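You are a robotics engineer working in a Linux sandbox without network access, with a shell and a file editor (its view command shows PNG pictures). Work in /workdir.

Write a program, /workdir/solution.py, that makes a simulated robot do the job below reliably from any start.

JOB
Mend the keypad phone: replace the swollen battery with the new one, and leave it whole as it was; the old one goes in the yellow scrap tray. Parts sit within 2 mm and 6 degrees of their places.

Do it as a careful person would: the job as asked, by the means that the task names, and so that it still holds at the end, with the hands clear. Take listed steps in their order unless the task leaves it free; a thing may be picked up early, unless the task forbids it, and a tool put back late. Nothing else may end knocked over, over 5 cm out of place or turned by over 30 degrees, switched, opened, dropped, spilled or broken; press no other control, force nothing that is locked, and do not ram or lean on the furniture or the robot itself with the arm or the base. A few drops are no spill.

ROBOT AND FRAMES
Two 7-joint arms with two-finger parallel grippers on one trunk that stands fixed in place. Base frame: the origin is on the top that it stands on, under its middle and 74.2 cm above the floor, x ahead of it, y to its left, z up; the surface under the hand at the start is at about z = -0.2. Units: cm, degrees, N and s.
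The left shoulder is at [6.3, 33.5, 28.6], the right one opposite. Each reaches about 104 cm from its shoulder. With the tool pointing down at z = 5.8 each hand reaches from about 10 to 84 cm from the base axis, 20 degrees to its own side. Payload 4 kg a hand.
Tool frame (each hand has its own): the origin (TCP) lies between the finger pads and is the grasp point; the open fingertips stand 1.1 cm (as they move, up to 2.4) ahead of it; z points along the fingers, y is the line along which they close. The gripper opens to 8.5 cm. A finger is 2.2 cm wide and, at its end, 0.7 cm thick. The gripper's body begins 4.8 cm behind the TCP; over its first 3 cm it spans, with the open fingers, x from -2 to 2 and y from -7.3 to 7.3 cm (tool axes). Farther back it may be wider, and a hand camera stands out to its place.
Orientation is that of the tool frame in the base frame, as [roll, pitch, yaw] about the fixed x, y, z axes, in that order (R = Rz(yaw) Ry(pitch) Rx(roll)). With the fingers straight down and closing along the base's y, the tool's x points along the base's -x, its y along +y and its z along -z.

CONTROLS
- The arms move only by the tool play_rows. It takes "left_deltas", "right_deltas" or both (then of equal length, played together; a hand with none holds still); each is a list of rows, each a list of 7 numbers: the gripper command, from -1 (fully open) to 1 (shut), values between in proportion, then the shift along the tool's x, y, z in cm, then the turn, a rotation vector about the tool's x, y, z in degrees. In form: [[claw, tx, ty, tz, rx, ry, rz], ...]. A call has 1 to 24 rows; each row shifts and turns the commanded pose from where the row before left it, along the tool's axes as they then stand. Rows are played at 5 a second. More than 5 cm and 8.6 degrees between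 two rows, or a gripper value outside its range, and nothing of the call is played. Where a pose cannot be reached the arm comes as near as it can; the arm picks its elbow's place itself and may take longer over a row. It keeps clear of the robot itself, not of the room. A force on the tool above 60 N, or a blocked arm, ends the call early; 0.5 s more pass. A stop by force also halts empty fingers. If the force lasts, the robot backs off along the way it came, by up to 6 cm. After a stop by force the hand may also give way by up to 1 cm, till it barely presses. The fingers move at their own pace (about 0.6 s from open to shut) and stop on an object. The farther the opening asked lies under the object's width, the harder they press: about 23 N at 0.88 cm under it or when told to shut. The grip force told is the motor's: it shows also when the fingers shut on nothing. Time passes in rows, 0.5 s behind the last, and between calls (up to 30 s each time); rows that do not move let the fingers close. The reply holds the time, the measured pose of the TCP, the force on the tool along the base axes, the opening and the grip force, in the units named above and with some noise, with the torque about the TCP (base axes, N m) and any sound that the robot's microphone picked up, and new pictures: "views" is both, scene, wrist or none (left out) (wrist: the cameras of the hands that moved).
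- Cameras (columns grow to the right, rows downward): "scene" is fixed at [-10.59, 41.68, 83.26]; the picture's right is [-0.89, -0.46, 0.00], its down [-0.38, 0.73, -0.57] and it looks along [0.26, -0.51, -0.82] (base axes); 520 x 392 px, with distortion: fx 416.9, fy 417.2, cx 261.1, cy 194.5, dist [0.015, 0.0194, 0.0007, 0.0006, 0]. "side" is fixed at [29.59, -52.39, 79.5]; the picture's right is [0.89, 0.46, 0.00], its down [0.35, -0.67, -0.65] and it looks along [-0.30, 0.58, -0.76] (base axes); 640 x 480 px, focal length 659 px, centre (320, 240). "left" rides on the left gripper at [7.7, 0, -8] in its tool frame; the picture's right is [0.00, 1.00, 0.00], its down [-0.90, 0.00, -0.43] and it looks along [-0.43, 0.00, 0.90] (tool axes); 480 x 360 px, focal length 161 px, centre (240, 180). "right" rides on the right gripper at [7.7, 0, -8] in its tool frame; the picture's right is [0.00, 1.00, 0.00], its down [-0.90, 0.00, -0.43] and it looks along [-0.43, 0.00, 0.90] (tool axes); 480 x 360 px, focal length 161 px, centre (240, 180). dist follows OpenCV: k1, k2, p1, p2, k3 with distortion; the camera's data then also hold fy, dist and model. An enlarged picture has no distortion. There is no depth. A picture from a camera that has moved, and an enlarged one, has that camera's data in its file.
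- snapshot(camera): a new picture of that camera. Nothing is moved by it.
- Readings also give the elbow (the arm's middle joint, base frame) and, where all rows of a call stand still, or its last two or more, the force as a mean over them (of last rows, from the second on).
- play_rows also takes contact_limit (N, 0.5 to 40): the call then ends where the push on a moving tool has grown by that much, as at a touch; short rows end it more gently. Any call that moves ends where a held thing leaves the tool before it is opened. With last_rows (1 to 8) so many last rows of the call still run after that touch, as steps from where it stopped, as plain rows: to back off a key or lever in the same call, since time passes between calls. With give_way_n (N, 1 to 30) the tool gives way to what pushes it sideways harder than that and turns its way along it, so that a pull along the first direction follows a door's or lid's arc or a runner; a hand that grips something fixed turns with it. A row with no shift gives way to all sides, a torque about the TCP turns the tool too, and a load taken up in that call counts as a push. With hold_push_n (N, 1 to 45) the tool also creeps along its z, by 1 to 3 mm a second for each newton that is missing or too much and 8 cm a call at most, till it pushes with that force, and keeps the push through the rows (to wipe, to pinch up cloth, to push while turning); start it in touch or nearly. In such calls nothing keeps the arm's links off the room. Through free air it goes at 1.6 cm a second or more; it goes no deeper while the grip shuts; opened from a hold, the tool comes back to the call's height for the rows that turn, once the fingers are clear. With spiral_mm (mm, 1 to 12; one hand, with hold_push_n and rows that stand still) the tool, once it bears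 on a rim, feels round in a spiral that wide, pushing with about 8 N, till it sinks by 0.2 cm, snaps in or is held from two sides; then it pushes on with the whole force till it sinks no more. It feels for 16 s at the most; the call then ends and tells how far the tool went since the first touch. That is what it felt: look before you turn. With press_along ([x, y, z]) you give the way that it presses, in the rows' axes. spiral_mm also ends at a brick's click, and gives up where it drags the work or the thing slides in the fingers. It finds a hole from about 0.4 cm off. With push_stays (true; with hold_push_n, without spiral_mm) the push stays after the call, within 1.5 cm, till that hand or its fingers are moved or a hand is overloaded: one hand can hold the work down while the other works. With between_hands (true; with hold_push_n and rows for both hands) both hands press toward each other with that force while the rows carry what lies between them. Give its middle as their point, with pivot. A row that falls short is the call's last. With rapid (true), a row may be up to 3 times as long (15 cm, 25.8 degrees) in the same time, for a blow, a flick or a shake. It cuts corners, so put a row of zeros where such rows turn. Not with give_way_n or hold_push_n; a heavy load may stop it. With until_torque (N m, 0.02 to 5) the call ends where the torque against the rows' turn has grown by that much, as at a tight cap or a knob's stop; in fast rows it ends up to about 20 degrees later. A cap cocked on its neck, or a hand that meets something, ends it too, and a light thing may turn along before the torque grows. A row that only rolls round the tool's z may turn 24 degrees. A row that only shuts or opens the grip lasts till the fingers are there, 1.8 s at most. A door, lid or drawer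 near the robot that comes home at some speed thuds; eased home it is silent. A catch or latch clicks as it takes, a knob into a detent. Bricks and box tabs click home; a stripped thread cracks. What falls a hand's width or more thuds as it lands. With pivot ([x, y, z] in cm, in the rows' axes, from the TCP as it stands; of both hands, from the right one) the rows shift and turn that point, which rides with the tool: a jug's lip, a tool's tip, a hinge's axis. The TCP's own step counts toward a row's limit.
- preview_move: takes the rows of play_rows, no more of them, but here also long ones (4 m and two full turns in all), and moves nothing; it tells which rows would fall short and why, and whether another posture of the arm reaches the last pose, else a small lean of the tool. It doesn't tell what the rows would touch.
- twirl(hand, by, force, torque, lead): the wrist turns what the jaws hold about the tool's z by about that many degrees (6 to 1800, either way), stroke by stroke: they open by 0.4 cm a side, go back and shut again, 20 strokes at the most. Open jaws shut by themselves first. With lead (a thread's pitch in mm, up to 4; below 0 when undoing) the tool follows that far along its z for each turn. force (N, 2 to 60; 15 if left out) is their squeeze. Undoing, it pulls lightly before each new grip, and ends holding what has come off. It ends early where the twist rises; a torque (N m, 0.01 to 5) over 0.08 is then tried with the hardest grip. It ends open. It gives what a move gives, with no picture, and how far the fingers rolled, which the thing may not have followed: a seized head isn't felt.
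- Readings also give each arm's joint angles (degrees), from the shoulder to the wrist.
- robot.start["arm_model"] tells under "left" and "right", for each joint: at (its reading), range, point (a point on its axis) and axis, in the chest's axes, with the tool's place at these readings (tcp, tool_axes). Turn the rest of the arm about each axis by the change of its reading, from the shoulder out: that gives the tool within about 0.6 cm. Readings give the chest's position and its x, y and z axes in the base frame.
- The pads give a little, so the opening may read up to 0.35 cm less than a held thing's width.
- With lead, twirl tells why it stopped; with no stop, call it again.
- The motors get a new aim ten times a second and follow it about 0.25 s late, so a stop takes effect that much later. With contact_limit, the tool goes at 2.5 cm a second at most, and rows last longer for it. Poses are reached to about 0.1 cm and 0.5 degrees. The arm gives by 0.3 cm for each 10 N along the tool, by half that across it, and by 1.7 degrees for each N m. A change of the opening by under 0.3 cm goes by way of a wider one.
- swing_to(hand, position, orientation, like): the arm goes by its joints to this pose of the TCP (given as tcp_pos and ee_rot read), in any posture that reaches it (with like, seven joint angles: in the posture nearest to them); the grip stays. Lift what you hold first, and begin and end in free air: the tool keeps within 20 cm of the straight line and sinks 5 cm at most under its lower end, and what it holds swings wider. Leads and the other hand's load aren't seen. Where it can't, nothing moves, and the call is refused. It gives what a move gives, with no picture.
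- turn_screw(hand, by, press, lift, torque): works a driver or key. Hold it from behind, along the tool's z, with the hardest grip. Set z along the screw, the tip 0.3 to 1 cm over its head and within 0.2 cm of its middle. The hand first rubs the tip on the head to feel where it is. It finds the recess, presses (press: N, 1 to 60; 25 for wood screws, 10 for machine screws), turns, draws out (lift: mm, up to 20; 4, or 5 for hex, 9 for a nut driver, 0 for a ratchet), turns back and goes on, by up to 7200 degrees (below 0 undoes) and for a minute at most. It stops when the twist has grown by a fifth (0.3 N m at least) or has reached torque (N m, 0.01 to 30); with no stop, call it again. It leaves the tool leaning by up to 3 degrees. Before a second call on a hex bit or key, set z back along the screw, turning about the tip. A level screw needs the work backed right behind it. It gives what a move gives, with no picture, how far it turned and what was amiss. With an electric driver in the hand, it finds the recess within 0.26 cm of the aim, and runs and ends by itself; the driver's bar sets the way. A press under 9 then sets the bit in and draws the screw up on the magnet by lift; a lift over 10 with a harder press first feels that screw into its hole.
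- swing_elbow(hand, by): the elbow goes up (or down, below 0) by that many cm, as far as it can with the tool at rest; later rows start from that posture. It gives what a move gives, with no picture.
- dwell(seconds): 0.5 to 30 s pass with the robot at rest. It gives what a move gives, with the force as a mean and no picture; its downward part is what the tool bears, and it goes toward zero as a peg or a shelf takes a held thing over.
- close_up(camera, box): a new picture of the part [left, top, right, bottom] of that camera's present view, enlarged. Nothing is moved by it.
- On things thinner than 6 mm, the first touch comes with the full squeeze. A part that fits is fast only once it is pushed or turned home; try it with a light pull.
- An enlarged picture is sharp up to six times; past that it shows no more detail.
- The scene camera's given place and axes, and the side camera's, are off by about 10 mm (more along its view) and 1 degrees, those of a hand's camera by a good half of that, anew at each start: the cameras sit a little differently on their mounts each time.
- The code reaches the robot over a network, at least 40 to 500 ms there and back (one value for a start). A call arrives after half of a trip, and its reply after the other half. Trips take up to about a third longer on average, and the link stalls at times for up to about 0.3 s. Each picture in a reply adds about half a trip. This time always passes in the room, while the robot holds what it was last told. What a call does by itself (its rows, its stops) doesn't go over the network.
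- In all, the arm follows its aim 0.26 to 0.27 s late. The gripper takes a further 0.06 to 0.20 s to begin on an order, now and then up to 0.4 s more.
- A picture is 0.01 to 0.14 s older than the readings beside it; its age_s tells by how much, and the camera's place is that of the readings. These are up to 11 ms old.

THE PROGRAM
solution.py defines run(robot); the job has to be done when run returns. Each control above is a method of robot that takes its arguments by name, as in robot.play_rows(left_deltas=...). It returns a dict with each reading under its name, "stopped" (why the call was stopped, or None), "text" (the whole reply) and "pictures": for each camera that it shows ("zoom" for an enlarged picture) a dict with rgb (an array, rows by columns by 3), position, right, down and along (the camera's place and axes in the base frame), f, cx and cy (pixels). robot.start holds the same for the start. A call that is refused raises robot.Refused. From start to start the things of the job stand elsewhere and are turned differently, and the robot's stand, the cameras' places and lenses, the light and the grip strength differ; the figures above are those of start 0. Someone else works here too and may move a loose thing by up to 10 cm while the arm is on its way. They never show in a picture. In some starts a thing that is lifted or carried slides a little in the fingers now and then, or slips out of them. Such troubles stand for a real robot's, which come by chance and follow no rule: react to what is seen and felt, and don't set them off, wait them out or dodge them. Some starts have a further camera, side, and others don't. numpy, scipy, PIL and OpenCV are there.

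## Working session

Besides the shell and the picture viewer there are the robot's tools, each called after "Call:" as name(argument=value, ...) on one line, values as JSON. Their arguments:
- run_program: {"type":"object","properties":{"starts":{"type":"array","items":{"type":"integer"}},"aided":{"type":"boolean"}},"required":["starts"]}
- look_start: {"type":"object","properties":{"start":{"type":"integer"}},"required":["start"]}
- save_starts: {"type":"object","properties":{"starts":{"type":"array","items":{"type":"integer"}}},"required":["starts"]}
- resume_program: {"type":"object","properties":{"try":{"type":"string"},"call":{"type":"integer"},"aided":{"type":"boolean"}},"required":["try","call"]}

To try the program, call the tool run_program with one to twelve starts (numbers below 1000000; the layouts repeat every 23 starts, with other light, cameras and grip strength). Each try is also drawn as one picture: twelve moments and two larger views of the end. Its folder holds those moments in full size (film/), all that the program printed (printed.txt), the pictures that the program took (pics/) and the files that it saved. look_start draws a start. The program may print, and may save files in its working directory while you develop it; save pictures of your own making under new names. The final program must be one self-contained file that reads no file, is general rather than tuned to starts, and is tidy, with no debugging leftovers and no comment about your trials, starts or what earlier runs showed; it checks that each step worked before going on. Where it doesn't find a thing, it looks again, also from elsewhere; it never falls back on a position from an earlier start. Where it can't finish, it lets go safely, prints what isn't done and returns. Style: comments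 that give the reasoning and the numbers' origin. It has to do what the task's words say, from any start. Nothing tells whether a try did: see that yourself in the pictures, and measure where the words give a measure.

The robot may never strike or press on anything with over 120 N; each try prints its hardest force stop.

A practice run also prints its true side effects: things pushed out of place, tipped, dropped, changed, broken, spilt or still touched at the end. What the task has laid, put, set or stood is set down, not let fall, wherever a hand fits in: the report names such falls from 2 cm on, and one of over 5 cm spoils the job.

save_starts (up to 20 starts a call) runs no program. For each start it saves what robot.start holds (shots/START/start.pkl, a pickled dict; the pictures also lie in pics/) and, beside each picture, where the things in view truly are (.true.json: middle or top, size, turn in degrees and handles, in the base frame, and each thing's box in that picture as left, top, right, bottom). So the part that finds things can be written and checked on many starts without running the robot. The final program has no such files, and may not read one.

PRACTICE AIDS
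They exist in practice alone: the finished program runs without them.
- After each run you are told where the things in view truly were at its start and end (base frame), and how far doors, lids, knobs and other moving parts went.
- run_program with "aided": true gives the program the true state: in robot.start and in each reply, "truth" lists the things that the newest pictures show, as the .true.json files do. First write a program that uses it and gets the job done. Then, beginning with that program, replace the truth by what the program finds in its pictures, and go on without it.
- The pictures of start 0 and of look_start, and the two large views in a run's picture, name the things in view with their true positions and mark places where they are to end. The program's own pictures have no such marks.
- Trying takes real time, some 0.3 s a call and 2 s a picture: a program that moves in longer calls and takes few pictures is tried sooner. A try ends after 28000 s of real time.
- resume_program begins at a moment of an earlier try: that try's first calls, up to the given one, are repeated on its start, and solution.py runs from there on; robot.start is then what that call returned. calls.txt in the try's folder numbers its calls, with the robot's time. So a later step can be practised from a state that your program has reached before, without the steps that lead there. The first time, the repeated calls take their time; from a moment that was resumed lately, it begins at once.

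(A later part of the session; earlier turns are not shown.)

```bash
cd /workdir; sed -n 420,900p solution.py
```

```text
    def misses(self, view, pose, camera=None):
        return ((view.project(apply(pose, self.points), camera) - self.pixels) * self.normals).sum(axis=1)


def solve(misses, spread, scatter):
    """Least squares in which misses far over scatter (cm) count little and the unknowns are
    expected within their spread. Misses along an edge go together, hence the weight of a third."""
    def terms(x):
        miss = misses(x * spread) / scatter
        return np.r_[np.sign(miss) * np.sqrt(np.log1p(miss ** 2)) / 3, x]
    return least_squares(terms, np.zeros(len(spread)), method='lm', max_nfev=200).x * spread


def fit(kind, guess, views, spread, reach=0.8):
    """Draws the thing's outline onto the edges in the views. spread tells how far it may be off
    the guess, in its own axes. Returns the pose and the share of the outline that matches."""
    pose = guess
    for reach in (reach, reach / 2, 0.2, 0.12):
        marks = [view.edge_marks(kind, pose, reach) for view in views]
        if sum(len(m.points) for m in marks) < 15:
            return guess, 0.0

        def misses(change):
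            return np.concatenate([m.misses(v, guess @ pose_of(*change)) for m, v in zip(marks, views)])
        change = solve(misses, np.array(spread, float), reach / 3)
        pose = guess @ pose_of(*change)
    return pose, (abs(misses(change)) < 0.1).sum() / max(sum(m.looked_for for m in marks), 40)


def calibrate(kind, views, poses):
    """The camera's mounting error, from views of one thing that lies flat on the mat; poses
    are the fits to the single views. Returns it, the thing's pose and the worst view's misfit."""
    # The cameras sit some 0.5 cm and 0.5 degrees off; the thing's place is left free.
    spread = np.array([0.7] * 3 + [0.7] * 3 + [5, 5, 10])
    for _ in range(2):
        marks = [view.edge_marks(kind, pose, 0.15) for view, pose in zip(views, poses)]

        def unpack(x):
            return pose_of(*x[:6]), pose_of(*(poses[0][:2, 3] + x[6:8]), yaw=heading(poses[0]) + x[8])

        def misses(x):
            mount, pose = unpack(x)
            return [m.misses(view, pose, view.given @ mount) for m, view in zip(marks, views)]
        x = least_squares(lambda x: np.r_[np.concatenate(misses(x)), 0.1 * x / spread], np.zeros(9),
                          loss='soft_l1', f_scale=0.05).x
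        (mount, pose), misfit = unpack(x), max(np.percentile(abs(m), 75) if len(m) else 1 for m in misses(x))
        poses = [pose] * len(views)
        for view in views:
            view.set_mount(mount)
    return mount, pose, misfit


def fit_leaning(kind, pose, view):
    """The best fit for a part with one edge on the mat and the other propped up on something.
    Each trial pose keeps the middle of its top on the same line of sight."""
    top, eye = kind.size[2] * UP, view.camera[:3, 3]
    sight = apply(pose, top) - eye
    fits = []
    for roll, pitch in ((22, 0), (-22, 0), (42, 0), (-42, 0), (0, 18), (0, -18)):
        start = pose_of(yaw=heading(pose)) @ pose_of(roll=roll, pitch=pitch)
        height = apply(start, top)[2] - apply(start, box_corners(*kind.box))[:, 2].min()
        start[:3, 3] = eye + sight * (height - eye[2]) / sight[2] - apply(start, top)
        fits.append(fit(kind, start, [view], LOOSE))
    return max(fits, key=lambda result: result[1])


def right_way_round(cover, guess, view):
    """Only its corners tell the cover's ends apart: square at one, round at the other. They make
    up a tenth of its outline; unless about half of that speaks against the guess, it stands."""
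    ways = sorted([cover, cover @ pose_of(yaw=180)], key=lambda way: apart(way, guess)[1])
    same, turned = (fit(COVER, way, [view], STEADY, reach=0.4)[1] for way in ways)
    return ways[int(turned > same + 0.04)]


def recognise(kind, guess, view):
    """The thing's pose if the view shows it within some 3 cm of the guess, else None."""
    if kind.is_part and tilt(guess) > FLAT:
        # Edges against a thing of the same colour are lost, so one view may mislead about a part
        # that leans. It is enough if it bears out what is known.
        pose, match = fit(kind, guess, [view], STEADY, reach=0.3)
        if match > 0.7 and view.shows(kind, pose) > 0:
            return pose
    x, y, z = guess[:3, 3]
    starts = itertools.chain([guess], view.search(kind, z + kind.size[2], (x - 3, y - 3, x + 3, y + 3)))
    for start in starts:
        # The outline is much the same either way round; where the signs are too, the guess decides.
        ways = sorted([start, start @ pose_of(yaw=180)], key=lambda way: apart(way, guess)[1])
        fits = [fit(kind, way, [view], LOOSE) for way in ways]
        clearness = [view.shows(kind, pose) if match > 0.6 else -1 for pose, match in fits]
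        pose, match = fits[clearness[1] > max(clearness[0] + 0.15, 0)]
        if kind.is_part and 0.3 < match < 0.9:
            leaning, leaning_match = fit_leaning(kind, pose, view)
            if leaning_match > match + 0.08:
                pose, match = leaning, leaning_match
        if match > 0.6 and view.shows(kind, pose) > 0:
            # One view tells a tilt poorly, so a level pose that fits as well is preferred.
            level, level_match = fit(kind, levelled(pose), [view], LEVEL)
            pose = level if level_match > match - 0.1 else pose
            return right_way_round(pose, guess, view) if kind is COVER else pose
    return None


def mat_extent(view):
    """The largest teal patch of the bench as (x0, y0, x1, y1), or None."""
    x, y = np.meshgrid(np.arange(-15, 45, 0.25), np.arange(-45, 45, 0.25))
    teal = view.sample(view.colours['teal'], view.project(np.dstack([x, y, 0 * x]))) > 0.5
    count, labels = cv2.connectedComponents(cv2.morphologyEx(teal.astype(np.uint8), cv2.MORPH_CLOSE, np.ones((3, 3))))
    if count < 2:
        return None
    mat = labels == 1 + np.bincount(labels[labels > 0] - 1).argmax()
    return x[mat].min(), y[mat].min(), np.percentile(x[mat], 99.5), y[mat].max()


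# ---------------------------------------------------------------- moving
# A stance is a tool pose as [x, y, z, roll, pitch, yaw] with the yaw not wrapped, so that
# blending two stances turns the wrist the way that stays within its range.

UPPER_ARM, FOREARM, WRIST_TO_TCP = 42.1, 31.4, 31.0
APPROACH = 6.0    # from this far back the camera sees a thing whole between the open fingers


def stance_axes(stances):
    return Rotation.from_euler('xyz', np.asarray(stances)[..., 3:], degrees=True).as_matrix()


def backed(stance, distance=APPROACH):
    """The stance drawn back along the fingers."""
    return stance - np.r_[distance * stance_axes(stance)[:, 2], 0, 0, 0]


def raised(stance, height):
    return stance + np.r_[height * UP, 0, 0, 0]


def blend(stances, step=1.5, turn=8.0):
    """The way through the stances, in steps of at most so many cm and degrees."""
    way = [stances[0]]
    for a, b in zip(stances, stances[1:]):
        count = np.ceil(max(np.linalg.norm(b[:3] - a[:3]) / step, abs(b[3:] - a[3:]).sum() / turn))
        way.extend(np.linspace(a, b, int(count) + 1)[1:])
    return np.array(way)


class Link:
    """The robot with its newest readings."""

    def __init__(self, robot):
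        self.robot, self.readings = robot, robot.start
        self.catch = None    # the cover's catch as last heard: it pops as it gives and snaps as it takes

    def call(self, control, **arguments):
        try:
            reply = getattr(self.robot, control)(**arguments)
        except self.robot.Refused as refusal:
            raise Setback(f'{control} was refused: {refusal}') from refusal
        if 'left_tcp_pos' in reply:
            self.readings = reply
        for sounds in re.findall(r'heard(.*)', reply['text']):
            self.catch = [self.catch, *re.findall(r'pop|snap', sounds)][-1]
        return reply


class Arm:
    def __init__(self, link, name):
        self.link, self.name = link, name
        self.side = 1 if name == 'left' else -1
        self.shoulder = np.array([6.0, 33.0 * self.side, 28.6])
        self.opening = 8.5
        self.held = None      # the kind between the fingers
        self.grip = None      # the tool's pose in that thing's frame
        self.lens = link.readings['pictures'][name]
        self.camera_in_tool = np.linalg.inv(self.tool) @ camera_pose(self.lens)
        self.mount, self.calibrated = np.eye(4), False

    def reading(self, name):
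        return np.array(self.link.readings[f'{self.name}_{name}'], float)

    @property
    def tool(self):
        return pose_of(*self.reading('tcp_pos'), *self.reading('ee_rot'))

    @property
    def held_pose(self):
        return self.tool @ np.linalg.inv(self.grip)

    @property
    def stance(self):
        return self.stance_for(self.tool, self.reading('joint angles')[6])

    def azimuth(self, wrist):
        return np.degrees(np.arctan2(wrist[..., 1] - self.shoulder[1], wrist[..., 0] - self.shoulder[0]))

    def stance_for(self, tool, last_joint=15.0):
        """The stance of a tool pose, with the last joint within half a turn of last_joint. With the
        elbow up, that joint stands at the angle between azimuth and yaw."""
        roll, pitch, yaw = Rotation.from_matrix(tool[:3, :3]).as_euler('xyz', degrees=True)
        middle = self.azimuth(apply(tool, -WRIST_TO_TCP * UP)) - self.side * last_joint
        return np.r_[tool[:3, 3], roll % 360, pitch, middle + wrap(yaw - middle)]

    def postures(self, stances):
        """Joint angles with the elbow straight up."""
        axes = stance_axes(stances)
        wrist = stances[:, :3] - WRIST_TO_TCP * axes[:, :, 2]
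        span = np.linalg.norm(wrist - self.shoulder, axis=1)
        inner = np.arccos(np.clip((UPPER_ARM ** 2 + span ** 2 - FOREARM ** 2) / (2 * UPPER_ARM * span), -1, 1))
        bend = np.arccos(np.clip((span ** 2 - UPPER_ARM ** 2 - FOREARM ** 2) / (2 * UPPER_ARM * FOREARM), -1, 1))
        slope = np.arccos((wrist[:, 2] - self.shoulder[2]) / span) - inner
        azimuth = np.radians(self.azimuth(wrist))
        # The forearm's axes: its z runs along it, its y along the elbow's hinge.
        forearm = Rotation.from_euler('ZY', np.column_stack([azimuth, slope + bend])).as_matrix()
        roll, pitch, spin = Rotation.from_matrix(forearm.transpose(0, 2, 1) @ axes).as_euler('ZYZ', degrees=True).T
        twist = stances[:, 5] - np.degrees(azimuth)
        twist += wrap(180 - spin - twist)
        return np.column_stack([-self.side * np.degrees(azimuth), np.degrees(slope), 0 * span, np.degrees(bend),
                                self.side * roll, pitch, -self.side * twist])

    def joint_room(self, stances):
        """Degrees left to the nearest limit. The elbow bends to 145, and the wrist should not go
        straight. Past 150 on the last joint the arm swings its elbow out instead, which clears
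        the wall behind the bench for some 30 degrees more."""
        angles = self.postures(stances)[:, [3, 5, 6]]
        return min((angles - [20, 7, -150]).min(), ([144.5, 110, 183] - angles).min())

    def swing(self, stance):
        """By the joints to a stance in free air; this also brings the arm into its elbow-up posture."""
        posture = self.postures(stance[None])[0]
        self.link.call('swing_to', hand=self.name, position=stance[:3].tolist(),
                       orientation=wrap(stance[3:]).tolist(), like=posture.tolist())
        if abs(self.reading('joint angles') - posture).max() > 15:
            raise Setback(f'the {self.name} arm did not come into its posture')

    def play(self, steps, **options):
        """Plays the steps; True if they ended at a touch."""
        rows = [[1 - self.opening / 4.25, *map(float, step)] for step in steps]
        for first in range(0, len(rows), 24):
            deltas = {f'{self.name}_deltas': rows[first:first + 24]}
            stopped = self.link.call('play_rows', **deltas, **options)['stopped']
            if self.held and not self.grips(self.held, self.grip):
                kind, self.held = self.held, None
                raise Dropped(kind, self.held_pose)
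            if stopped and not options:
                raise Setback(f'the {self.name} arm was stopped: {stopped}')
            if stopped:
                return True
        return False

    def follow(self, stances, step=3.0, **options):
        """Goes through the stances by step cm a row; True if that ended at a touch."""
        poses = [pose_of(*stance) for stance in blend([self.stance, *stances], step)]
        changes = [np.linalg.inv(a) @ b for a, b in zip(poses, poses[1:])]
        steps = [[*change[:3, 3], *Rotation.from_matrix(change[:3, :3]).as_rotvec(degrees=True)] for change in changes]
        touched = self.play(steps, **options)
        if not touched and np.linalg.norm((self.stance - stances[-1])[:3]) > 1.5:
            raise Setback(f'the {self.name} arm fell short of its aim')
        return touched

    def settle(self, stance, tolerance=0.07):
        """The joints stick by about 0.1 cm; damped corrections work that off."""
        for _ in range(6):
            error = stance - self.stance
            if abs(error[:3]).max() < tolerance and abs(error[3:]).max() < 0.6:
                return
            self.follow([self.stance + error * (1 if abs(error[:3]).max() > 0.3 else 0.7)], step=0.5)

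    def lower(self, stance, force=4.0):
        """Feels straight down to the stance and up to 0.4 cm past it, steering out sideways drift
        as it goes. Returns how far over the stance it touched; -inf if it touched nothing."""
        unloaded = self.reading('force')[2]
        for _ in range(25):
            height = self.stance[2] - stance[2]
            if height < -0.4:
                break
            aim = self.stance + 0.7 * (stance - self.stance)
            aim[2] = self.stance[2] - max(0.3, height - 0.9)
            if self.follow([aim], step=0.12, contact_limit=force) or self.reading('force')[2] - unloaded > force:
                return self.stance[2] - stance[2]
        return -np.inf

    def nudge(self, shift):
        """A small slow shift along the base axes. Against something firm, 0.1 cm makes about 3 N."""
        count = int(np.ceil(np.linalg.norm(shift) / 0.1))
        self.play([[*np.array(shift) @ self.tool[:3, :3] / count, 0, 0, 0]] * count)

    def hold_down(self, force):
        """From a touch, bears straight down with about that force. Returns how far it aims below."""
        depth = 0.0
        while depth < 1.5 and (missing := force - self.reading('force')[2]) > 3:
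            self.nudge(-missing / 40 * UP)
            depth += missing / 40
        return depth

    def open(self, gap):
        self.held = None
        if abs(gap - self.opening) > 0.05:
            self.opening = gap
            self.play([[0] * 6])

    def close_on(self, kind, grip):
        """Asking for 1 cm under the width gives the full squeeze."""
        self.opening = kind.width_in(grip) - 1.0
        self.play([[0] * 6] * 2)
        if not self.grips(kind, grip):
            raise Setback(f"the fingers closed to {self.reading('finger_gap')} cm, not on the {kind.name}")
        self.held, self.grip = kind, grip

    def grips(self, kind, grip):
        return abs(self.reading('finger_gap') - kind.width_in(grip)) < 0.45 and self.reading('finger_force') > 5

    def look(self, kind=None, pose=None, margin=2.5):
        """The whole view, or a close-up of a thing at that pose."""
        height, width = self.lens['rgb'].shape[:2]
        middle, half = np.array([width, height]) / 2, width / 2
        if kind is not None:
            corners = apply(pose, box_corners(kind.box[0] - [margin, margin, 0], kind.box[1] + [margin, margin, 0]))
            local = apply(np.linalg.inv(self.tool @ self.camera_in_tool @ self.mount), corners)
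            pixels = self.lens['f'] * local[:, :2] / np.maximum(local[:, 2:], 1) + [self.lens['cx'], self.lens['cy']]
            middle = (pixels.min(axis=0) + pixels.max(axis=0)) / 2
            half = np.clip((np.ptp(pixels, axis=0) * [1, width / height]).max() / 2, width / 12, width / 2)
        halves = np.array([half, half * height / width])
        middle = np.clip(middle, halves, [width, height] - halves)
        box = [int(round(edge)) for edge in (*(middle - halves), *(middle + halves))]
        picture = self.link.call('close_up', camera=self.name, box=box)['pictures']['zoom']
        return View(picture, self.tool, self.reading('finger_gap'), self.mount)


# ---------------------------------------------------------------- planning

ROOMY, TIGHT = 0.7, 0.15    # clearances that a plan should have, and must have

# Stances of the left hand; those of the right are their mirror images. The lookouts lie between
# the trunk's mast and the leaflet, and the first has the whole mat in view.
PARK = np.array([28, 35, 27, 180, 0, 0.0])    # beside the mat, its camera turned away
LOOKOUTS = np.array([[17, 2, 26, 180, 0, -180], [19, -12, 20, 180, 0, -180],
                     [19, 13, 20, 180, 0, -180], [20, 6, 20, 180, 0, -100.0]])


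def mirrored(stance, arm):
    return stance * [1, arm.side, 1, 1, 1, arm.side]


@functools.cache
def hand_points(gap):
    """Points on the hand's surface, closer together on its small parts."""
    points = []
    for low, high in sum(hand_boxes(gap), []):
        spacing = 0.8 if np.subtract(high, low).max() < 4 else 1.8
        ticks = [np.linspace(a, b, int((b - a) / spacing) + 2) for a, b in zip(low, high)]
        grid = np.array(list(itertools.product(*ticks)))
        points.append(grid[box_distance(grid, low, high) > -1e-6])
    return np.vstack(points)


def carried(stances, points):
    """Points of the tool frame at each of the stances."""
    return np.einsum('nij,mj->nmi', stance_axes(stances), points) + stances[:, None, :3]


def grip_pose(kind, turn=0, grip=None):
    """The tool in the thing's frame for one of its grips, by default the best. The height given
    for the 2.2 cm wide fingertips is that of their lower corner."""
    shift, tips, lean, by_ends = grip or kind.grips[0]
    tips = pose_of(yaw=90 * by_ends) @ pose_of(shift, 0, tips + 1.1 * abs(np.sin(np.radians(lean))), pitch=lean)
    return tips @ pose_of(z=finger_reach(kind.width_in(tips)), roll=180, yaw=turn)


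def gripping_tool(kind, pose, grip):
    """The tool's pose for that grip. Where the thing leans, the hand stays upright and goes as
    far down as the lower finger needs."""
    fingers = grip[:3, 3] * [1, 1, 0] + np.outer([-0.5, 0.5], grip[:3, 1]) * kind.width_in(grip)
    height = max(apply(pose, fingers)[:, 2].min(), 0)
    return pose_of(*apply(pose, kind.size[2] / 2 * UP)[:2], height, yaw=heading(pose)) @ grip


def touch_pose(spot, lean, turn):
    """The tool in a thing's frame when the lower edge of its nearly closed fingertips rests on that spot."""
    return pose_of(*spot, 180, lean, turn) @ pose_of(-1.1 * np.sign(lean), 0, -finger_reach(0))


def open_gap(kind, grip):
    return min(kind.width_in(grip) + 1.1, 8.5)


# Taking the cover off. The right hand grips its far half with the tips just over the seam, which
# is 0.9 cm up. The left leans in from beyond the lens and sets its tips on the phone's top between
# lens and seam; that leaves over 1 cm between the hands.
PULL_GRIP = grip_pose(PHONE, grip=Grip(3.0, 1.1))
HOLDER = touch_pose((-3.3, 0, PHONE.size[2]), 33, 180)
HOLDER_GAP, DRAG_GAP = 2.6, 1.0
# Where the phone suits both hands: the right wrist's range, the left elbow's, the trunk's plate
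# and the leaflet hem it in from four sides. The others are for when something lies in the way.
WORK_PLACES = [pose_of(16.6 + x, -4.8 + y, yaw=-115 + turn)
               for turn in (0, -4) for y in (0, -1, 1, 2) for x in (0, 0.6, -0.6)]


def holder_way(holder):
    """The left hand comes in from high beyond the lens, so that it never nears the right."""
    near = raised(backed(holder, 2.5), 1.0)
    return [raised(backed(holder, 6), 10) + [0, 10, 0, 0, 0, 0], raised(backed(holder, 6), 2), near]


def level_gap(kind, pose, other, there):
    """How far apart two things lie, seen from above; below 0 where they overlap."""
    spots = apply(np.linalg.inv(levelled(there)) @ pose, kind.footprint())[:, :2]
    return box_distance(spots, other.box[0][:2], other.box[1][:2]).min()


def roomiest(ways, wanted, room):
    """The first of the ways with the room() wanted, or as much as at its ends, else the one with
    most. Returns it and its room."""
    rooms = []
    for way in ways:
        rooms.append(room(way))
        if rooms[-1] > min(wanted, room(way[:1]), room(way[-1:])) - 0.05:
            return way, rooms[-1]
    return ways[np.argmax(rooms)], max(rooms)


@dataclass
class Move:
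    kind: Kind
    arm: Arm
    grip: np.ndarray
    goal: np.ndarray = None


class Bench:
    """What lies where, and which moves have room."""

    def __init__(self, mat):
        self.mat = mat
        self.lies = {}
        self.bay_filled = True    # with a battery that has no entry of its own in lies
        self.tried = []           # the tool's poses for the grips tried since one last held

    def beneath(self, pose):
        """The things that a part at this pose lies in or on."""
        return [kind for kind, there in self.lies.items()
                if box_distance(apply(np.linalg.inv(there), pose[:3, 3])[:2], kind.box[0][:2], kind.box[1][:2]) < 0]

    def floor(self, kind, pose):
        """The height at which the thing would rest flat there. Phone and tray always lie on the mat."""
        return max([other.floor for other in self.beneath(pose) if other is not kind and kind.is_part], default=0)

    def rests_flat(self, kind):
        pose = self.lies[kind]
        return tilt(pose) < 1 and abs(pose[2, 3] - self.floor(kind, pose)) < 0.05

    def lies_on(self, part, kind):
        return part.is_part and kind in self.lies and level_gap(part, self.lies[part], kind, self.lies[kind]) < 0

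    def distance(self, kind, points, level=False):
        local = apply(np.linalg.inv(self.lies[kind]), points)
        if level:
            return box_distance(local[..., :2], kind.box[0][:2], kind.box[1][:2])
        solids = [*(kind.solids or [kind.box]), *[BATTERY_IN_BAY] * (kind is OPEN_PHONE and self.bay_filled)]
        # Fingers come from above, so each solid counts as reaching far down.
        return np.min([box_distance(local, np.subtract(low, 5 * UP), high) for low, high in solids], axis=0)

    def fixed_distance(self, points):
        """Distance from the trunk and from the leaflet, which leans back by 35 degrees from behind
        the mat. Both are known to about 0.4 cm."""
        leaflet = 0.82 * (self.mat[2] + 0.8 - points[..., 0]) + 0.57 * points[..., 2]
        return min(trunk_distance(points).min(), leaflet.min()) - 0.4

    def room(self, arm, stances, gap, but=()):
        """The hand's least clearance on the way through the stances; 4 degrees left in a joint
        count as 1 cm."""
        way = blend(stances, 2.0, 15.0)
        joints = arm.joint_room(way) / 4
        if joints < -1:
            return joints
        points = carried(way, hand_points(round(float(gap), 1))).reshape(-1, 3)
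        low = points[points[:, 2] < points[:, 2].min() + 5]
        other_hand = box_distance(points * [1, -arm.side, 1], PARK[:3] - [7, 8, 2], PARK[:3] + [11, 8, 40]).min()
        # The parked arm's upper arm stands upright; it and this wrist are each about 12 cm thick.
        wrist = carried(way, [-WRIST_TO_TCP * UP])[:, 0, :2]
        other_arm = np.linalg.norm(wrist - arm.shoulder[:2] * [1, -1], axis=1).min() - 12
        return min(joints, self.fixed_distance(points), other_hand, other_arm,
                   *[self.distance(kind, low).min() for kind in self.lies if kind not in but])

    def room_to_grip(self, arm, kind, pose, grip):
```

```bash
cd /workdir; sed -n 900,1300p solution.py
```

```text
    def room_to_grip(self, arm, kind, pose, grip):
        """The hand's room on its way down to that grip. It may just touch what the thing rests on."""
        stance, gap = arm.stance_for(gripping_tool(kind, pose, grip)), open_gap(kind, grip)
        supports = [other for other in self.beneath(pose) if other is not TRAY]
        room = self.room(arm, [backed(stance), stance], gap, [kind, *supports])
        if room < -0.2:
            return room
        closing = carried(stance[None], np.vstack([hand_points(gap), hand_points(kind.width_in(grip))]))
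        pinched = any(self.distance(other, closing).min() < -0.15 for other in self.lies if other is not kind)
        return -1.0 if pinched else room

    def can_take_up(self, arm, kind, pose, wanted, grips):
        """Whether the hand would have that room for one of the grips if the thing lay there."""
        return any(self.room_to_grip(arm, kind, pose, grip_pose(kind, turn, grip)) > wanted
                   for grip in grips for turn in (0, 180))

    def room_to_carry(self, arm, kind, grip, way):
        """The room of the hand and of what it holds on a way that passes over the other things.
        The load's room at the way's ends has to do."""
        load = carried(way, apply(np.linalg.inv(grip), kind.footprint()))
        allowance = max(ROOMY - self.fixed_distance(load[[0, -1]]), 0)
        return min(self.room(arm, way, kind.width_in(grip), self.lies), self.fixed_distance(load) + allowance)

    def gaps(self, kind, pose):
        """How far the thing would lie from trunk and leaflet, and from each of the other things."""
        loose = [level_gap(kind, pose, other, there) for other, there in self.lies.items() if other is not kind]
        return np.array([self.fixed_distance(apply(pose, kind.footprint())), *loose])

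    def is_alone(self, kind, pose):
        """Whether the thing has nothing near it there to lean on."""
        return self.gaps(kind, pose)[1:].min(initial=1) > 0.5

    def is_free(self, kind, pose, margin):
        """Whether the thing could lie flat on the mat there with that margin to the other things."""
        if box_distance(apply(pose, kind.footprint())[:, :2], self.mat[:2], self.mat[2:]).max() > 0:
            return False
        fixed, *loose = self.gaps(kind, pose)
        return fixed > -0.4 and min(loose, default=np.inf) > margin

    def free_places(self, kind, near, margin, turns):
        """Free places on the mat, nearest first; 20 degrees of turn count as 1 cm. Parts are kept
        out in the open, since within 16 cm of the trunk the hands and cameras are hemmed in."""
        x0, y0, x1, y1 = self.mat
        places = np.array(list(itertools.product(np.arange(x0, x1, 0.5), np.arange(y0, y1, 1.0), turns)))
        for other in self.lies:
            if other is not kind:
                places = places[self.distance(other, places * [1, 1, 0], level=True) > margin + kind.size[1] / 2]
        x, y, turn = places.T
        cost = np.hypot(x - near[0, 3], y - near[1, 3]) + abs(turn) / 20
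        cost += 3 * kind.is_part * np.maximum(16 - np.hypot(x, y), 0)
        for x, y, turn in places[np.argsort(cost)]:
            pose = pose_of(x, y, yaw=heading(near) + turn)
            if self.is_free(kind, pose, margin):
                yield pose

    def route(self, arm, kind, grip, start, end):
        """A carry from one stance to above another, and the room on it. It stays just 0.6 cm
        over whatever is below, so that a part would not fall far."""
        underside = apply(np.linalg.inv(grip), kind.footprint(margin=1.5))
        bends = [np.r_[x, y, (start + end)[2:] / 2] for x in (17, 19.5, 14) for y in np.linspace(start[1], end[1], 3)]
        routes = []
        for stances in [[start, end]] + [[start, bend, end] for bend in bends]:
            way = blend(stances, 1.0)
            points = carried(way, underside)
            below = np.zeros(len(way))
            for other, there in self.lies.items():
                if other is not kind:
                    over = self.distance(other, points, level=True).min(axis=1) < 0.3
                    below = np.maximum(below, over * (there[2, 3] + other.size[2]))
            lowest = carried(way, apply(np.linalg.inv(grip), kind.footprint()))[..., 2].min(axis=1)
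            below[0] = max(below[0], lowest[0])
            along = np.r_[0, np.cumsum(np.linalg.norm(np.diff(way[:, :2], axis=0), axis=1))]
            height = (below - abs(along - along[:, None])).max(axis=1) + 0.6
            way[:, 2] += height - lowest
            routes.append((along[-1] + 3 * height.max(), way))
        ways = [way for _, way in sorted(routes, key=lambda route: route[0])]
        return roomiest(ways, ROOMY, lambda way: self.room_to_carry(arm, kind, grip, way))

    def can_carry(self, arm, kind, grip, start, goal, wanted):
        """Whether the hand has that room at the goal, and on the way as much as it must have or has now."""
        if self.room_to_grip(arm, kind, goal, grip) < wanted:
            return False
        way, room = self.route(arm, kind, grip, start, arm.stance_for(goal @ grip))
        return room > min(TIGHT, self.room_to_carry(arm, kind, grip, way[:1]) - 0.1)

    def plan(self, kind, goals, arms, grips):
        """The first grip and goal for which a hand has room at both ends and between, or None.
        A grip that has failed twice is passed over."""
        pose = self.lies[kind]

        def drawbacks(grip):
            """Leaning pads touch a thin part only with their corners, and pads that close along a
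            slope of over 7 degrees tend to squeeze it out."""
            return kind.is_part and grip.lean != 0, abs(pose[2, 0 if grip.by_ends else 1]) > np.sin(np.radians(7))
        options = itertools.product((ROOMY, TIGHT), grips, arms, (0, 180))
        for wanted, choice, arm, turn in sorted(options, key=lambda option: drawbacks(option[1])):
            grip = grip_pose(kind, turn, choice)
            tool = gripping_tool(kind, pose, grip)
            failures = sum(apart(tool, tried)[0] < 0.7 and abs(tool[:3, 1] @ tried[:3, 1]) > 0.9
                           for tried in self.tried)
            if failures < 2 and self.room_to_grip(arm, kind, pose, grip) > wanted:
                for goal in goals:
                    if self.can_carry(arm, kind, grip, arm.stance_for(tool), goal, wanted):
                        return Move(kind, arm, grip, goal)
        return None

    def spare_place(self, arm):
        """The nearest free place for what the arm holds where it can also take it up again, or None.
        Parts leave a finger's room round the phone, and round the work place too if they can."""
        kind = arm.held
        phone = [pose for other, pose in self.lies.items() if other in (PHONE, OPEN_PHONE) and kind.is_part]
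        both = phone + WORK_PLACES[:len(phone)]
        for wanted, shunned in ((ROOMY, both), (TIGHT, both), (TIGHT, phone)):
            for place in self.free_places(kind, arm.held_pose, 0.5, range(-180, 180, 30)):
                if (all(level_gap(kind, place, PHONE, pose) > 1.5 for pose in shunned)
                        and self.can_take_up(arm, kind, place, wanted, kind.grips[:1])
                        and self.can_carry(arm, kind, arm.grip, arm.stance, place, wanted)):
                    return place
        return None

    def drag_goals(self, kind, arms):
        """Places to which a thing can be drawn without coming up against anything on the way: first
        those that are roomy for its best grip, then a sample of those where any grip fits."""
        pose = levelled(self.lies[kind])
        least = np.minimum(self.gaps(kind, pose), 0.5) - 0.3
        places = [place for place in self.free_places(kind, pose, 0.8, [0]) if 2.5 < apart(place, pose)[0] < 12
                  and all((self.gaps(kind, between) > least).all() for between in np.linspace(pose, place, 12))]
        for stride, wanted, grips in ((2, 2 * ROOMY, kind.grips[:1]), (len(places) // 12 + 1, ROOMY, kind.grips)):
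            yield from (place for place in places[::stride]
                        if any(self.can_take_up(arm, kind, place, wanted, grips) for arm in arms))

    def plan_drag(self, kind, arms):
        """How fingertips set on top of a thing can draw it to a better place, or None. Under the
        trunk's plate only its outer edge can be reached, with the hand leaning far out."""
        pose = levelled(self.lies[kind])
        goals = list(itertools.islice(self.drag_goals(kind, arms), 5))
        x, y = np.multiply(kind.size[:2], 0.5) - 0.9
        spots = [spot for spot in patch((-x, x), (-y, y), kind.size[2], 3) if self.fixed_distance(apply(pose, spot)) > 0.8]
        touches = sorted(itertools.product(spots, (0, 20, -20, 32, -32, 44, -44)),
                         key=lambda touch: np.hypot(*touch[0][:2]) + abs(touch[1]) / 10)

        def has_room(arm, stances):
            return self.room(arm, stances, DRAG_GAP, self.beneath(pose)) > 2 * TIGHT
        for (spot, lean), arm, turn in itertools.product(touches if goals else [], arms, range(0, 360, 24)):
            touch = touch_pose(spot, lean, turn)
            start = arm.stance_for(pose @ touch)
            if has_room(arm, [backed(start), start]):
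                for goal in goals:
                    end = arm.stance_for(goal @ touch)
                    if has_room(arm, [start, end, backed(end)]):
                        return Move(kind, arm, touch, goal)
        return None

    def plan_clearing(self, kind, arms):
        """How to take away the nearest neighbour that leaves no room for a finger beside a thing, or None."""
        pose, room = self.lies[kind], 3.0
        gaps = {other: level_gap(kind, pose, other, there) for other, there in self.lies.items()
                if other.grips and other is not kind}
        for other in sorted((other for other in gaps if gaps[other] < room - 0.5), key=gaps.get):
            places = (place for place in self.free_places(other, self.lies[other], 1.2, range(-60, 61, 30))
                      if level_gap(kind, pose, other, place) > room)
            if move := self.plan(other, list(itertools.islice(places, 0, 100, 5)), arms, other.grips):
                return move
        return None

    def free_way(self, arm, goal):
        """A way for the empty hand: straight if that is clear, else higher and by the mat's middle."""
        start = arm.stance
        ways = [[start, goal]]
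        for rise, ahead in itertools.product((0, 5, 10), (False, True)):
            vias = [raised(end, max(start[2], goal[2]) + rise - end[2]) for end in (start, goal)]
            if ahead:
                vias = [np.r_[max(via[0], 17), via[1:]] for via in vias]
            ways += [[start, *vias, goal], [start, vias[0], np.r_[18, sum(vias)[1:] / 2], vias[1], goal]]
        way, room = roomiest(ways, 1.5, lambda way: self.room(arm, way, arm.opening))
        if room < min(0, self.room(arm, [start], arm.opening)) - 0.1:
            raise Setback(f'there is no free way for the {arm.name} hand')
        return way[1:]


# ---------------------------------------------------------------- the job

TRIES = 10    # at each step


class Job:
    def __init__(self, robot):
        self.link = Link(robot)
        self.left, self.right = Arm(self.link, 'left'), Arm(self.link, 'right')
        self.arm = None       # the arm over the mat; the other one is parked
        self.bench = None
        self.phone = PHONE    # or OPEN_PHONE
        self.home = None      # where the phone was picked up from
        self.mended = False

    # ------------------------------------------------------------ looking

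    def travel(self, stance):
        """Moves the empty hand. If it gets stuck well above the things, it swings free by its joints."""
        try:
            self.arm.follow(self.bench.free_way(self.arm, stance))
        except Setback:
            if self.arm.stance[2] > 12:
                self.arm.swing(mirrored(LOOKOUTS[0], self.arm))
            raise

    def call_in(self, arm):
        """Makes this the working arm."""
        if self.arm is not arm:
            self.park()
            arm.open(8.5)
            arm.swing(mirrored(LOOKOUTS[0], arm))
            self.arm = arm
        if self.bench is None:
            self.bench = Bench(self.find_mat())
        if not arm.calibrated:
            self.calibrate()

    def park(self):
        if self.arm is not None:
            self.travel(np.r_[20, self.arm.side * 2, 22, 180, 0, np.clip(self.arm.stance[5], -180, 180)])
            self.arm.swing(mirrored(PARK, self.arm))
            self.arm = None

    def find_mat(self):
        for lookout in LOOKOUTS:
            self.arm.follow([mirrored(lookout, self.arm)])
            if extent := mat_extent(self.arm.look()):
                return extent
        raise GiveUp('the work mat is not to be seen')

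    def calibrate(self):
        """Five views of the phone, shifted and turned against each other, fix the camera's mounting
        to about 0.05 cm. They agree only if the phone lay still all along."""
        arm, kind = self.arm, self.phone
        for _ in range(4):
            x, y = self.find(kind)[:2, 3]
            views, poses = [], []
            for stance in [LOOKOUTS[0]] + [np.r_[x_at, np.clip(arm.side * y + shift, -20, 14), 14, 180, 0, yaw]
                                           for x_at, shift, yaw in ((20, -9, -180), (20, 9, -180),
                                                                    (np.clip(x + 2, 16, 20), 10, -80),
                                                                    (np.clip(x + 2, 16, 20), 1, -60))]:
                self.travel(mirrored(stance, arm))
                views.append(arm.look(kind, self.bench.lies[kind], margin=3))
                poses.append(recognise(kind, self.bench.lies[kind], views[-1]))
                if poses[-1] is None:
                    break
            else:
                mount, pose, misfit = calibrate(kind, views, poses)
                if misfit < 0.1:
                    arm.mount, arm.calibrated, self.bench.lies[kind] = mount, True, pose
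                    return
        raise Setback(f'the {arm.name} camera could not be calibrated')

    def see(self, kind, guess):
        """Looks for the thing near the guess without moving; notes and returns its pose, or None."""
        view = self.arm.look(kind, guess)
        if self.arm.held:
            view.hide(self.arm.held.box, self.arm.held_pose)
        pose = recognise(kind, guess, view)
        if pose is None:
            return None
        # A view tells a distance to about 2 per cent; what the thing rests on tells it exactly.
        floor = self.bench.floor(kind, pose)
        doubt = 0.02 * np.linalg.norm(pose[:3, 3] - view.camera[:3, 3])
        rests = tilt(pose) < FLAT and -doubt < pose[2, 3] - floor < (doubt if tilt(pose) < 1 else 0.1)
        # The stand is inferred from the first sight of the battery, so that sight must count as it is.
        alone = kind in self.bench.lies and self.bench.is_alone(kind, pose)
        if rests or self.arm.calibrated and (alone or not kind.is_part):
            pose = fit(kind, pose_of(*pose[:2, 3], floor, yaw=heading(pose)), [view], LYING)[0]
        self.bench.lies[kind] = pose
        return pose

    def search(self, kind):
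        """Looks for the thing all over the mat and its border without moving."""
        last = self.bench.lies.get(kind, pose_of())
        area = np.add(self.bench.mat, (-3, -5, 2, 5))
        view = self.arm.look()
        for guess in view.search(kind, np.clip(last[2, 3], 0, 1) + kind.size[2], area, count=4):
            if apart(guess, last)[1] > 90:
                guess = guess @ pose_of(yaw=180)
            # Half hidden by the fingers, one red thing could pass for another.
            if view.in_sight(kind, guess) > 0.9 and (pose := self.see(kind, guess)) is not None:
                return pose
        return None

    def find(self, kind):
        """Looks where the thing was last seen, then everywhere from one lookout after another."""
        if kind in self.bench.lies and (pose := self.see(kind, self.bench.lies[kind])) is not None:
            return pose
        for lookout in LOOKOUTS:
            self.travel(mirrored(lookout, self.arm))
            if (pose := self.search(kind)) is not None:
                return pose
        if kind is self.phone and kind in self.bench.lies:
            # It may be open after all, or the cover may have come to lie on it again.
            self.note_phone(OPEN_PHONE if kind is PHONE else PHONE)
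        raise Setback(f'the {kind.name} is not to be seen')

    def inspect(self, kind):
        """Two views 16 cm apart tell how a thing leans, which one view from afar does not."""
        pose, views = self.bench.lies[kind], []
        for shift in (-8, 8):
            y = np.clip(self.arm.side * pose[1, 3], -12, 8) + shift
            self.travel(mirrored(np.r_[20, y, 14, 180, 0, -180], self.arm))
            views.append(self.arm.look(kind, pose))
        pose, match = fit(kind, pose, views, LEANING)
        if match > 0.6:
            self.bench.lies[kind] = pose

    def look_again(self):
        """Brings up to date what can be seen from where the hand is, and returns those things."""
        return [kind for kind, pose in list(self.bench.lies.items()) if kind.colour and kind is not self.arm.held
                and (self.see(kind, pose) is not None or self.search(kind) is not None)]

    def survey(self, *needed):
        """Looks at everything from above. A needed thing that is not seen is searched for, unless
        a part has come to lie on it, which has to be taken off first anyway."""
        self.travel(mirrored(LOOKOUTS[0], self.arm))
        if abs(self.arm.reading('joint angles')[2]) > 20:    # over many moves the elbow drifts toward the wall
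            self.arm.swing(mirrored(LOOKOUTS[0], self.arm))
        self.bench.lies.pop(OBSTACLE, None)
        seen = self.look_again()
        for kind in needed:
            if kind not in seen and not any(self.bench.lies_on(part, kind) for part in seen):
                self.find(kind)

    def note_phone(self, kind):
        """The phone has come open, or closed. Fingers that are on the cover now hold the other thing."""
        self.phone, self.bench.lies[kind] = kind, self.bench.lies.pop(self.phone)
        self.bench.lies.pop(COVER, None)
        self.mended, self.link.catch = False, None
        if self.arm.held is PHONE:
            self.arm.held, self.arm.grip = COVER, np.linalg.inv(COVER_SEAT) @ self.arm.grip
        elif self.arm.held is COVER:
            self.arm.held, self.arm.grip = PHONE, COVER_SEAT @ self.arm.grip

    def heed_catch(self):
        """Takes account of a catch that has given or taken without being meant to."""
        if self.link.catch == 'snap' and self.phone is OPEN_PHONE:
            self.note_phone(PHONE)
        elif self.link.catch == 'pop' and self.phone is PHONE:
            self.mended = False
            if self.arm.held is PHONE and self.arm.grip[0, 3] > -2.2:
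                self.note_phone(OPEN_PHONE)

    # ------------------------------------------------------------ handling

    def grasp(self, move):
        """Looks at the thing from just above and grips it; False if it is not where it was seen before."""
        kind, arm, grip = move.kind, move.arm, move.grip
        expected = self.bench.lies[kind]
        stance = arm.stance_for(gripping_tool(kind, expected, grip))
        self.call_in(arm)
        arm.open(open_gap(kind, grip))
        self.travel(backed(stance))
        pose = self.find(kind)
        shift, turn = apart(pose, expected)
        if shift > 0.6 or turn > 4 or abs(arm.stance - backed(stance))[:3].max() > 1:
            return False
        stance = arm.stance_for(gripping_tool(kind, pose, grip), arm.reading('joint angles')[6])
        self.bench.tried.append(pose_of(*stance))
        if self.bench.room_to_grip(arm, kind, pose, grip) < -0.1:
            return False
        clear = backed(stance, kind.size[2] + 0.6)
        if arm.follow([backed(stance, APPROACH - 1), clear], step=0.5, contact_limit=6):
            raise Setback(f'the fingers met something over the {kind.name}')
        arm.settle(clear, 0.12)
        # Where the height is in doubt, too deep is the better error, since the fingers feel it.
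        aim = stance if self.bench.rests_flat(kind) else raised(stance, -0.2)
        if not arm.follow([aim], step=0.15, contact_limit=4):
            arm.settle(aim, 0.1)
        elif arm.stance[2] - stance[2] > 0.3:
            raise Setback(f'the fingers met something beside the {kind.name}')
        else:
            arm.nudge(0.15 * UP)
        # A part that leans is carried so; it counts as level at the height of its lowest corner.
        lowest = max(apply(pose, kind.footprint())[:, 2].min(), 0)
        arm.close_on(kind, np.linalg.inv(pose_of(*pose[:2, 3], lowest, yaw=heading(pose))) @ arm.tool)
        self.bench.tried.clear()
        return True

    def drag(self, move):
        """Draws a thing out of a tight spot; the pads hold on it better than the mat does."""
        arm, pose = move.arm, self.bench.lies[move.kind]
        start = arm.stance_for(levelled(pose) @ move.grip)
        self.call_in(arm)
        arm.open(DRAG_GAP)
        self.travel(backed(start))
        if arm.follow([raised(start, 1.2)], step=0.5, contact_limit=4) or arm.lower(start, force=3) > -np.inf:
            axes = arm.tool[:3, :3]
            step = np.r_[(move.goal - pose)[:2, 3], 0] @ axes / 20
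            # The push builds up during four rows at rest.
            arm.play([[0] * 6] * 4 + [[*step, 0, 0, 0]] * 20, hold_push_n=5, press_along=(-UP @ axes).tolist())
            self.bench.lies[move.kind] = move.goal
        arm.follow([backed(arm.stance)], step=1.0)

    def shift_aside(self, kind):
        """Brings a thing that lies badly to a free place, by any grip that fits or else by dragging.
        Where it is too hemmed in for both, a neighbour has to go instead."""
        bench, arms = self.bench, sorted([self.left, self.right], key=lambda arm: arm is not self.arm)
```

```bash
cd /workdir; sed -n 1300,1610p solution.py
```

```text
        bench, arms = self.bench, sorted([self.left, self.right], key=lambda arm: arm is not self.arm)
        if kind.is_part and not bench.is_alone(kind, bench.lies[kind]):
            self.inspect(kind)
        if move := bench.plan(kind, [levelled(bench.lies[kind])], arms, kind.grips):
            if not self.grasp(move):
                return
            self.lay_aside()
        elif move := bench.plan_drag(kind, arms):
            self.drag(move)
        elif move := bench.plan_clearing(kind, arms):
            if move.kind is self.phone:
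                self.note_home()
            if self.grasp(move):
                self.set_down(self.carry(move.goal))
        else:
            raise Setback(f'no hand has room to move the {kind.name}')
        self.survey(kind, self.phone)

    def take(self, kind, goals, arms, grips):
        """Grips the thing so that it can be brought to one of the goals(), and returns that one."""
        for _ in range(6):
            move = self.bench.plan(kind, goals(), arms, grips)
            if move is None:
                self.shift_aside(kind)
            elif self.grasp(move):
                return move.goal
        raise Setback(f'the {kind.name} could not be taken up')

    def carry(self, goal):
        """Brings the held thing to just above the goal; returns the stance that sets it down."""
        arm = self.arm
        end = arm.stance_for(goal @ arm.grip)
        way, room = self.bench.route(arm, arm.held, arm.grip, arm.stance, end)
        if room < -0.2:
            raise Setback(f'there is no free way for the {arm.held.name}')
        arm.follow(way[:1], step=0.4)
        if arm.follow(way, step=1.5, contact_limit=8):
            self.run_into_something()
        return end

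    def run_into_something(self):
        self.bench.lies[OBSTACLE] = pose_of(*self.arm.held_pose[:2, 3])
        raise Setback(f'the {self.arm.held.name} met something on its way')

    def release(self):
        arm, kind = self.arm, self.arm.held
        self.bench.lies[kind] = arm.held_pose
        arm.open(kind.width_in(arm.grip) + 0.9)
        arm.follow([backed(arm.stance, 1.5), backed(arm.stance)], step=1.0)

    def set_down(self, stance):
        """The slack allows for a thing that has slid or tipped in the fingers."""
        height = self.arm.lower(stance)
        if height > 1.0:
            self.run_into_something()
        if height < -0.5:
            raise Setback(f'the {self.arm.held.name} found nothing to rest on')
        self.release()

    def lay_aside(self):
        place = self.bench.spare_place(self.arm)
        if place is None:
            raise Setback(f'there is no free place for the {self.arm.held.name}')
        self.set_down(self.carry(place))

    def let_go(self):
        """After a setback: lays down what is held, on a free place if it can, and lifts the hand clear."""
        arm = self.arm
        if arm.held:
            try:
                self.look_again()
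                self.lay_aside()
            except Setback:
                if not arm.held:
                    raise
                arm.lower(raised(arm.stance, -arm.held_pose[2, 3]))
                self.release()
        elif arm.stance[2] < 8:
            arm.open(max(arm.opening, min(arm.reading('finger_gap') + 1.9, 8.5)))
            arm.follow([backed(arm.stance)], step=1.0)

    def persist(self, step):
        """Runs a step, and after a setback runs it again; each begins with a new look."""
        for attempt in range(TRIES):
            try:
                if attempt and self.arm is not None:
                    self.heed_catch()
                    self.let_go()
                return step()
            except Dropped as drop:
                print(drop)
                self.bench.lies[drop.kind] = pose_of(*drop.pose[:2, 3], yaw=heading(drop.pose))
            except Setback as setback:
                print(setback)
        raise GiveUp(f'{TRIES} attempts failed')

    def withdraw(self):
        """Leaves nothing held and the hands clear. Before the mat is found, they have not been down."""
        if self.arm is not None and self.bench is not None:
            try:
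                self.persist(self.let_go)
                self.park()
            except Exception as why:
                print(f'The hand is not clear ({why!r}).')

    # ------------------------------------------------------------ the phone's place

    def suits(self, pose, wanted, but=()):
        """Whether the hands have room for all the work on a phone at this pose."""
        bench, left, right = self.bench, self.left, self.right
        parts = [self.phone, *but]
        needs = [(right, COVER, COVER_SEAT @ grip_pose(COVER)), (right, PHONE, PULL_GRIP),
                 (left, NEW_BATTERY, BAY @ grip_pose(NEW_BATTERY))]
        for arm, kind, grip in needs:
            stance = arm.stance_for(pose @ grip)
            if bench.room(arm, [backed(stance), stance], open_gap(kind, grip), parts) < wanted:
                return False
        if self.phone is OPEN_PHONE:
            return True
        holder = left.stance_for(pose @ HOLDER)
        return bench.room(left, [*holder_way(holder), holder], HOLDER_GAP, parts) > wanted

    def note_home(self):
        if self.home is None:
            self.home = levelled(self.bench.lies[self.phone])

    def move_phone(self, goals):
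        if not goals:
            raise Setback('there is no free place for the phone')
        goal = self.take(self.phone, lambda: goals, [self.left, self.right], self.phone.grips)
        self.set_down(self.carry(goal))
        if apart(self.find(self.phone), goal)[0] > 1.5:
            raise Setback('the phone does not lie where it was put')

    def present_phone(self, but=()):
        """Brings the phone to a place that suits the hands, unless it lies at one."""
        lies = self.bench.lies
        if not self.suits(lies[self.phone], TIGHT, but):
            self.note_home()
            for kind in (COVER, NEW_BATTERY):
                if kind in lies and level_gap(kind, lies[kind], PHONE, WORK_PLACES[0]) < 1.1:
                    self.shift_aside(kind)
            free = [place for place in WORK_PLACES if self.bench.is_free(self.phone, place, 1.0)]
            roomy = itertools.islice((place for place in free if self.suits(place, ROOMY)), 2)
            self.move_phone(list(roomy) or [place for place in free if self.suits(place, 2 * TIGHT)])

    # ------------------------------------------------------------ the steps

    def look_round(self):
        for arm in (self.right, self.left):
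            if arm is not self.arm:
                # A hand may start close over the leaflet, and a swing can dip by 5 cm or more.
                if arm.stance[0] > PARK[0] + 3:
                    arm.follow([np.r_[PARK[0], arm.stance[1], PARK[2] + 7, arm.stance[3:]]])
                arm.swing(mirrored(PARK, arm))
        self.call_in(self.left)
        self.survey(PHONE, TRAY, NEW_BATTERY)
        self.bench.mat = self.find_mat()    # anew, with the camera calibrated
        battery = self.bench.lies[NEW_BATTERY]
        if battery[2, 3] > STAND.floor / 2:
            self.bench.lies[STAND] = pose_of(*battery[:2, 3], yaw=heading(battery))

    def pull_cover(self):
        """Grips the cover, holds the body down with the other hand and pulls till the catch gives."""
        left, right, bench = self.left, self.right, self.bench
        self.survey(PHONE)
        self.present_phone()
        self.call_in(right)
        self.survey(PHONE)
        if not (self.suits(bench.lies[PHONE], TIGHT) and self.grasp(Move(PHONE, right, PULL_GRIP))):
            raise Setback('the phone no longer lies at the work place')
        phone = bench.lies[PHONE]
        holder = left.stance_for(phone @ HOLDER)
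        way = holder_way(holder)
        left.open(HOLDER_GAP)
        left.swing(way[0])
        try:
            if left.follow([*way[1:], raised(holder, 0.8)], step=0.8, contact_limit=10):
                raise Setback('the left hand met something on its way in')
            if abs(left.lower(holder, force=3)) > 0.4:
                raise Setback("the left hand did not find the phone's top")
            # The catch gives at about 6 N. The pull has the longer lever, so the phone would tip
            # under a light hold. Once the cover is free, the right hand feels next to nothing.
            for force in (20, 27, 34):
                depth = left.hold_down(force)
                right.nudge(0.5 * UP)
                pull = -right.reading('force')[2]
                left.nudge(depth * UP)
                if pull < 2.5:
                    break
                right.nudge(-0.5 * UP)
            else:
                raise Setback('the cover did not come off')
            self.note_phone(OPEN_PHONE)
        finally:
            left.follow([raised(backed(left.stance, 1.0), 0.3), *way[::-1]], step=1.5)
            left.swing(mirrored(PARK, left))

    def open_phone(self):
        """Leaves the phone open, with the cover flat on the mat and clear of it."""
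        lies = self.bench.lies
        if self.phone is PHONE:
            self.pull_cover()
            self.lay_aside()
        self.survey(COVER, OPEN_PHONE)
        for _ in range(6):
            if level_gap(COVER, lies[COVER], OPEN_PHONE, lies[OPEN_PHONE]) > 1 and lies[COVER][2, 3] < 0.25:
                return
            self.shift_aside(COVER)
        raise Setback('the cover is still in the way')

    def is_scrapped(self):
        """Whichever way it lies, the battery turns a tenth or more of the tray's floor grey."""
        self.travel(mirrored(LOOKOUTS[0], self.arm))
        tray = self.find(TRAY)
        return self.arm.look(TRAY, tray).share('grey', tray, patch((-5.2, 5.2), (-4, 4), 1.0, 25)) > 0.05

    def scrap_old_battery(self):
        bench = self.bench

        def places():
            tray, turn = bench.lies[TRAY], heading(bench.lies[OLD_BATTERY])
            return [pose_of(*apply(tray, [x, y, 0])[:2], TRAY.floor, yaw=turn + change)
                    for x, y in ((0, 0), (1.5, 0), (-1.5, 0), (0, 1), (0, -1))
                    for change in (-30, 0, -60, 30, -90, 60, 90, -120, 120)]

        def find_battery():
            bench.lies.setdefault(OLD_BATTERY, bench.lies[OPEN_PHONE] @ BAY)
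            bench.bay_filled = False
            return self.find(OLD_BATTERY)
        self.open_phone()
        if not self.is_scrapped():
            arms = [self.right, self.left]
            if (apart(find_battery(), bench.lies[OPEN_PHONE] @ BAY)[0] < 0.3
                    and bench.plan(OLD_BATTERY, places(), arms, OLD_BATTERY.grips) is None):
                del bench.lies[OLD_BATTERY]    # it rides along in the bay
                self.present_phone()
                find_battery()
            place = self.take(OLD_BATTERY, places, arms, OLD_BATTERY.grips)
            tray = bench.lies[TRAY]
            stance = self.carry(place)
            if self.see(TRAY, tray) is None or apart(bench.lies[TRAY], tray)[0] > 1:
                raise Setback('the tray is not where it was')
            self.set_down(stance)
            if not self.is_scrapped():
                raise Setback('the swollen battery is not in the tray')
        bench.lies.pop(OLD_BATTERY, None)

    def fetch(self, kind, seat, arms):
        """Takes up a part for the open phone, level and by its middle, so that it can be pressed home."""
        def seats():
            return [self.bench.lies[OPEN_PHONE] @ seat]
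        self.open_phone()
        self.find(kind)
        if self.bench.plan(kind, seats(), arms, kind.grips[:1]) is None:
            self.present_phone(but=[kind])
        self.take(kind, seats, arms, kind.grips[:1])
        if not self.bench.rests_flat(kind):
            raise Setback(f'the {kind.name} did not lie flat')

    def line_up(self, seat):
        """Holds the part over its seat in the phone and returns the stance that seats it. How it
        sits in the fingers is seen 2.5 cm short of there, where no red lies behind its edges."""
        arm, kind, bench = self.arm, self.arm.held, self.bench
        self.carry(bench.lies[OPEN_PHONE] @ seat @ pose_of(2.5))
        view = arm.look(kind, arm.held_pose, margin=1.5)
        part, match = fit(HELD_BATTERY if kind is NEW_BATTERY else kind, arm.held_pose, [view], GRIPPED, reach=1.0)
        if match < 0.6:
            raise Setback(f'the {kind.name} is not clearly seen in the fingers')
        arm.grip = np.linalg.inv(part) @ arm.tool
        self.carry(bench.lies[OPEN_PHONE] @ seat)
        view = arm.look(OPEN_PHONE, bench.lies[OPEN_PHONE], margin=1.5)
        view.hide(kind.box, arm.held_pose)
        phone, match = fit(OPEN_PHONE, bench.lies[OPEN_PHONE], [view], LYING, reach=0.6)
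        if match < 0.5:
            raise Setback('the phone is not where it was')
        bench.lies[OPEN_PHONE] = phone
        return arm.stance_for(phone @ seat @ arm.grip)

    def press_home(self, stance):
        """Lowers the part and presses it with some 10 N, which lets the chamfers draw it in.
        Returns how far it stands proud: on the rim that is 0.35 cm or more."""
        if self.arm.lower(stance) < -0.45:
            raise Setback('there is no seat under the part')
        self.arm.nudge(-0.35 * UP)
        return self.arm.stance[2] - stance[2]

    def insert_new_battery(self):
        self.fetch(NEW_BATTERY, BAY, [self.left, self.right])
        if not any(self.press_home(self.line_up(BAY @ pose_of(along))) < 0.18 for along in (0, 0.12, -0.12)):
            raise Setback('the new battery stays on the rim of the bay')
        self.arm.nudge(0.25 * UP)
        self.release()
        seat = self.find(OPEN_PHONE) @ BAY
        shift, turn = apart(self.find(NEW_BATTERY), seat)
        if shift > 0.3 or turn > 4 or tilt(self.bench.lies[NEW_BATTERY]) > FLAT:
            raise Setback('the new battery does not lie in the bay')
        del self.bench.lies[NEW_BATTERY]
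        self.bench.bay_filled = True

    def phone_hangs_on(self):
        """Lifts the cover a little. If the catch has taken, the whole phone's outline comes along;
        the cover alone gives two thirds of it."""
        self.arm.nudge(1.6 * UP)
        pose = self.arm.held_pose @ np.linalg.inv(COVER_SEAT)
        return fit(PHONE, pose, [self.arm.look(PHONE, pose, margin=1.5)], STEADY, reach=0.4)[1] > 0.82

    def put_cover_on(self):
        if self.mended:
            return
        self.fetch(COVER, COVER_SEAT, [self.right, self.left])
```

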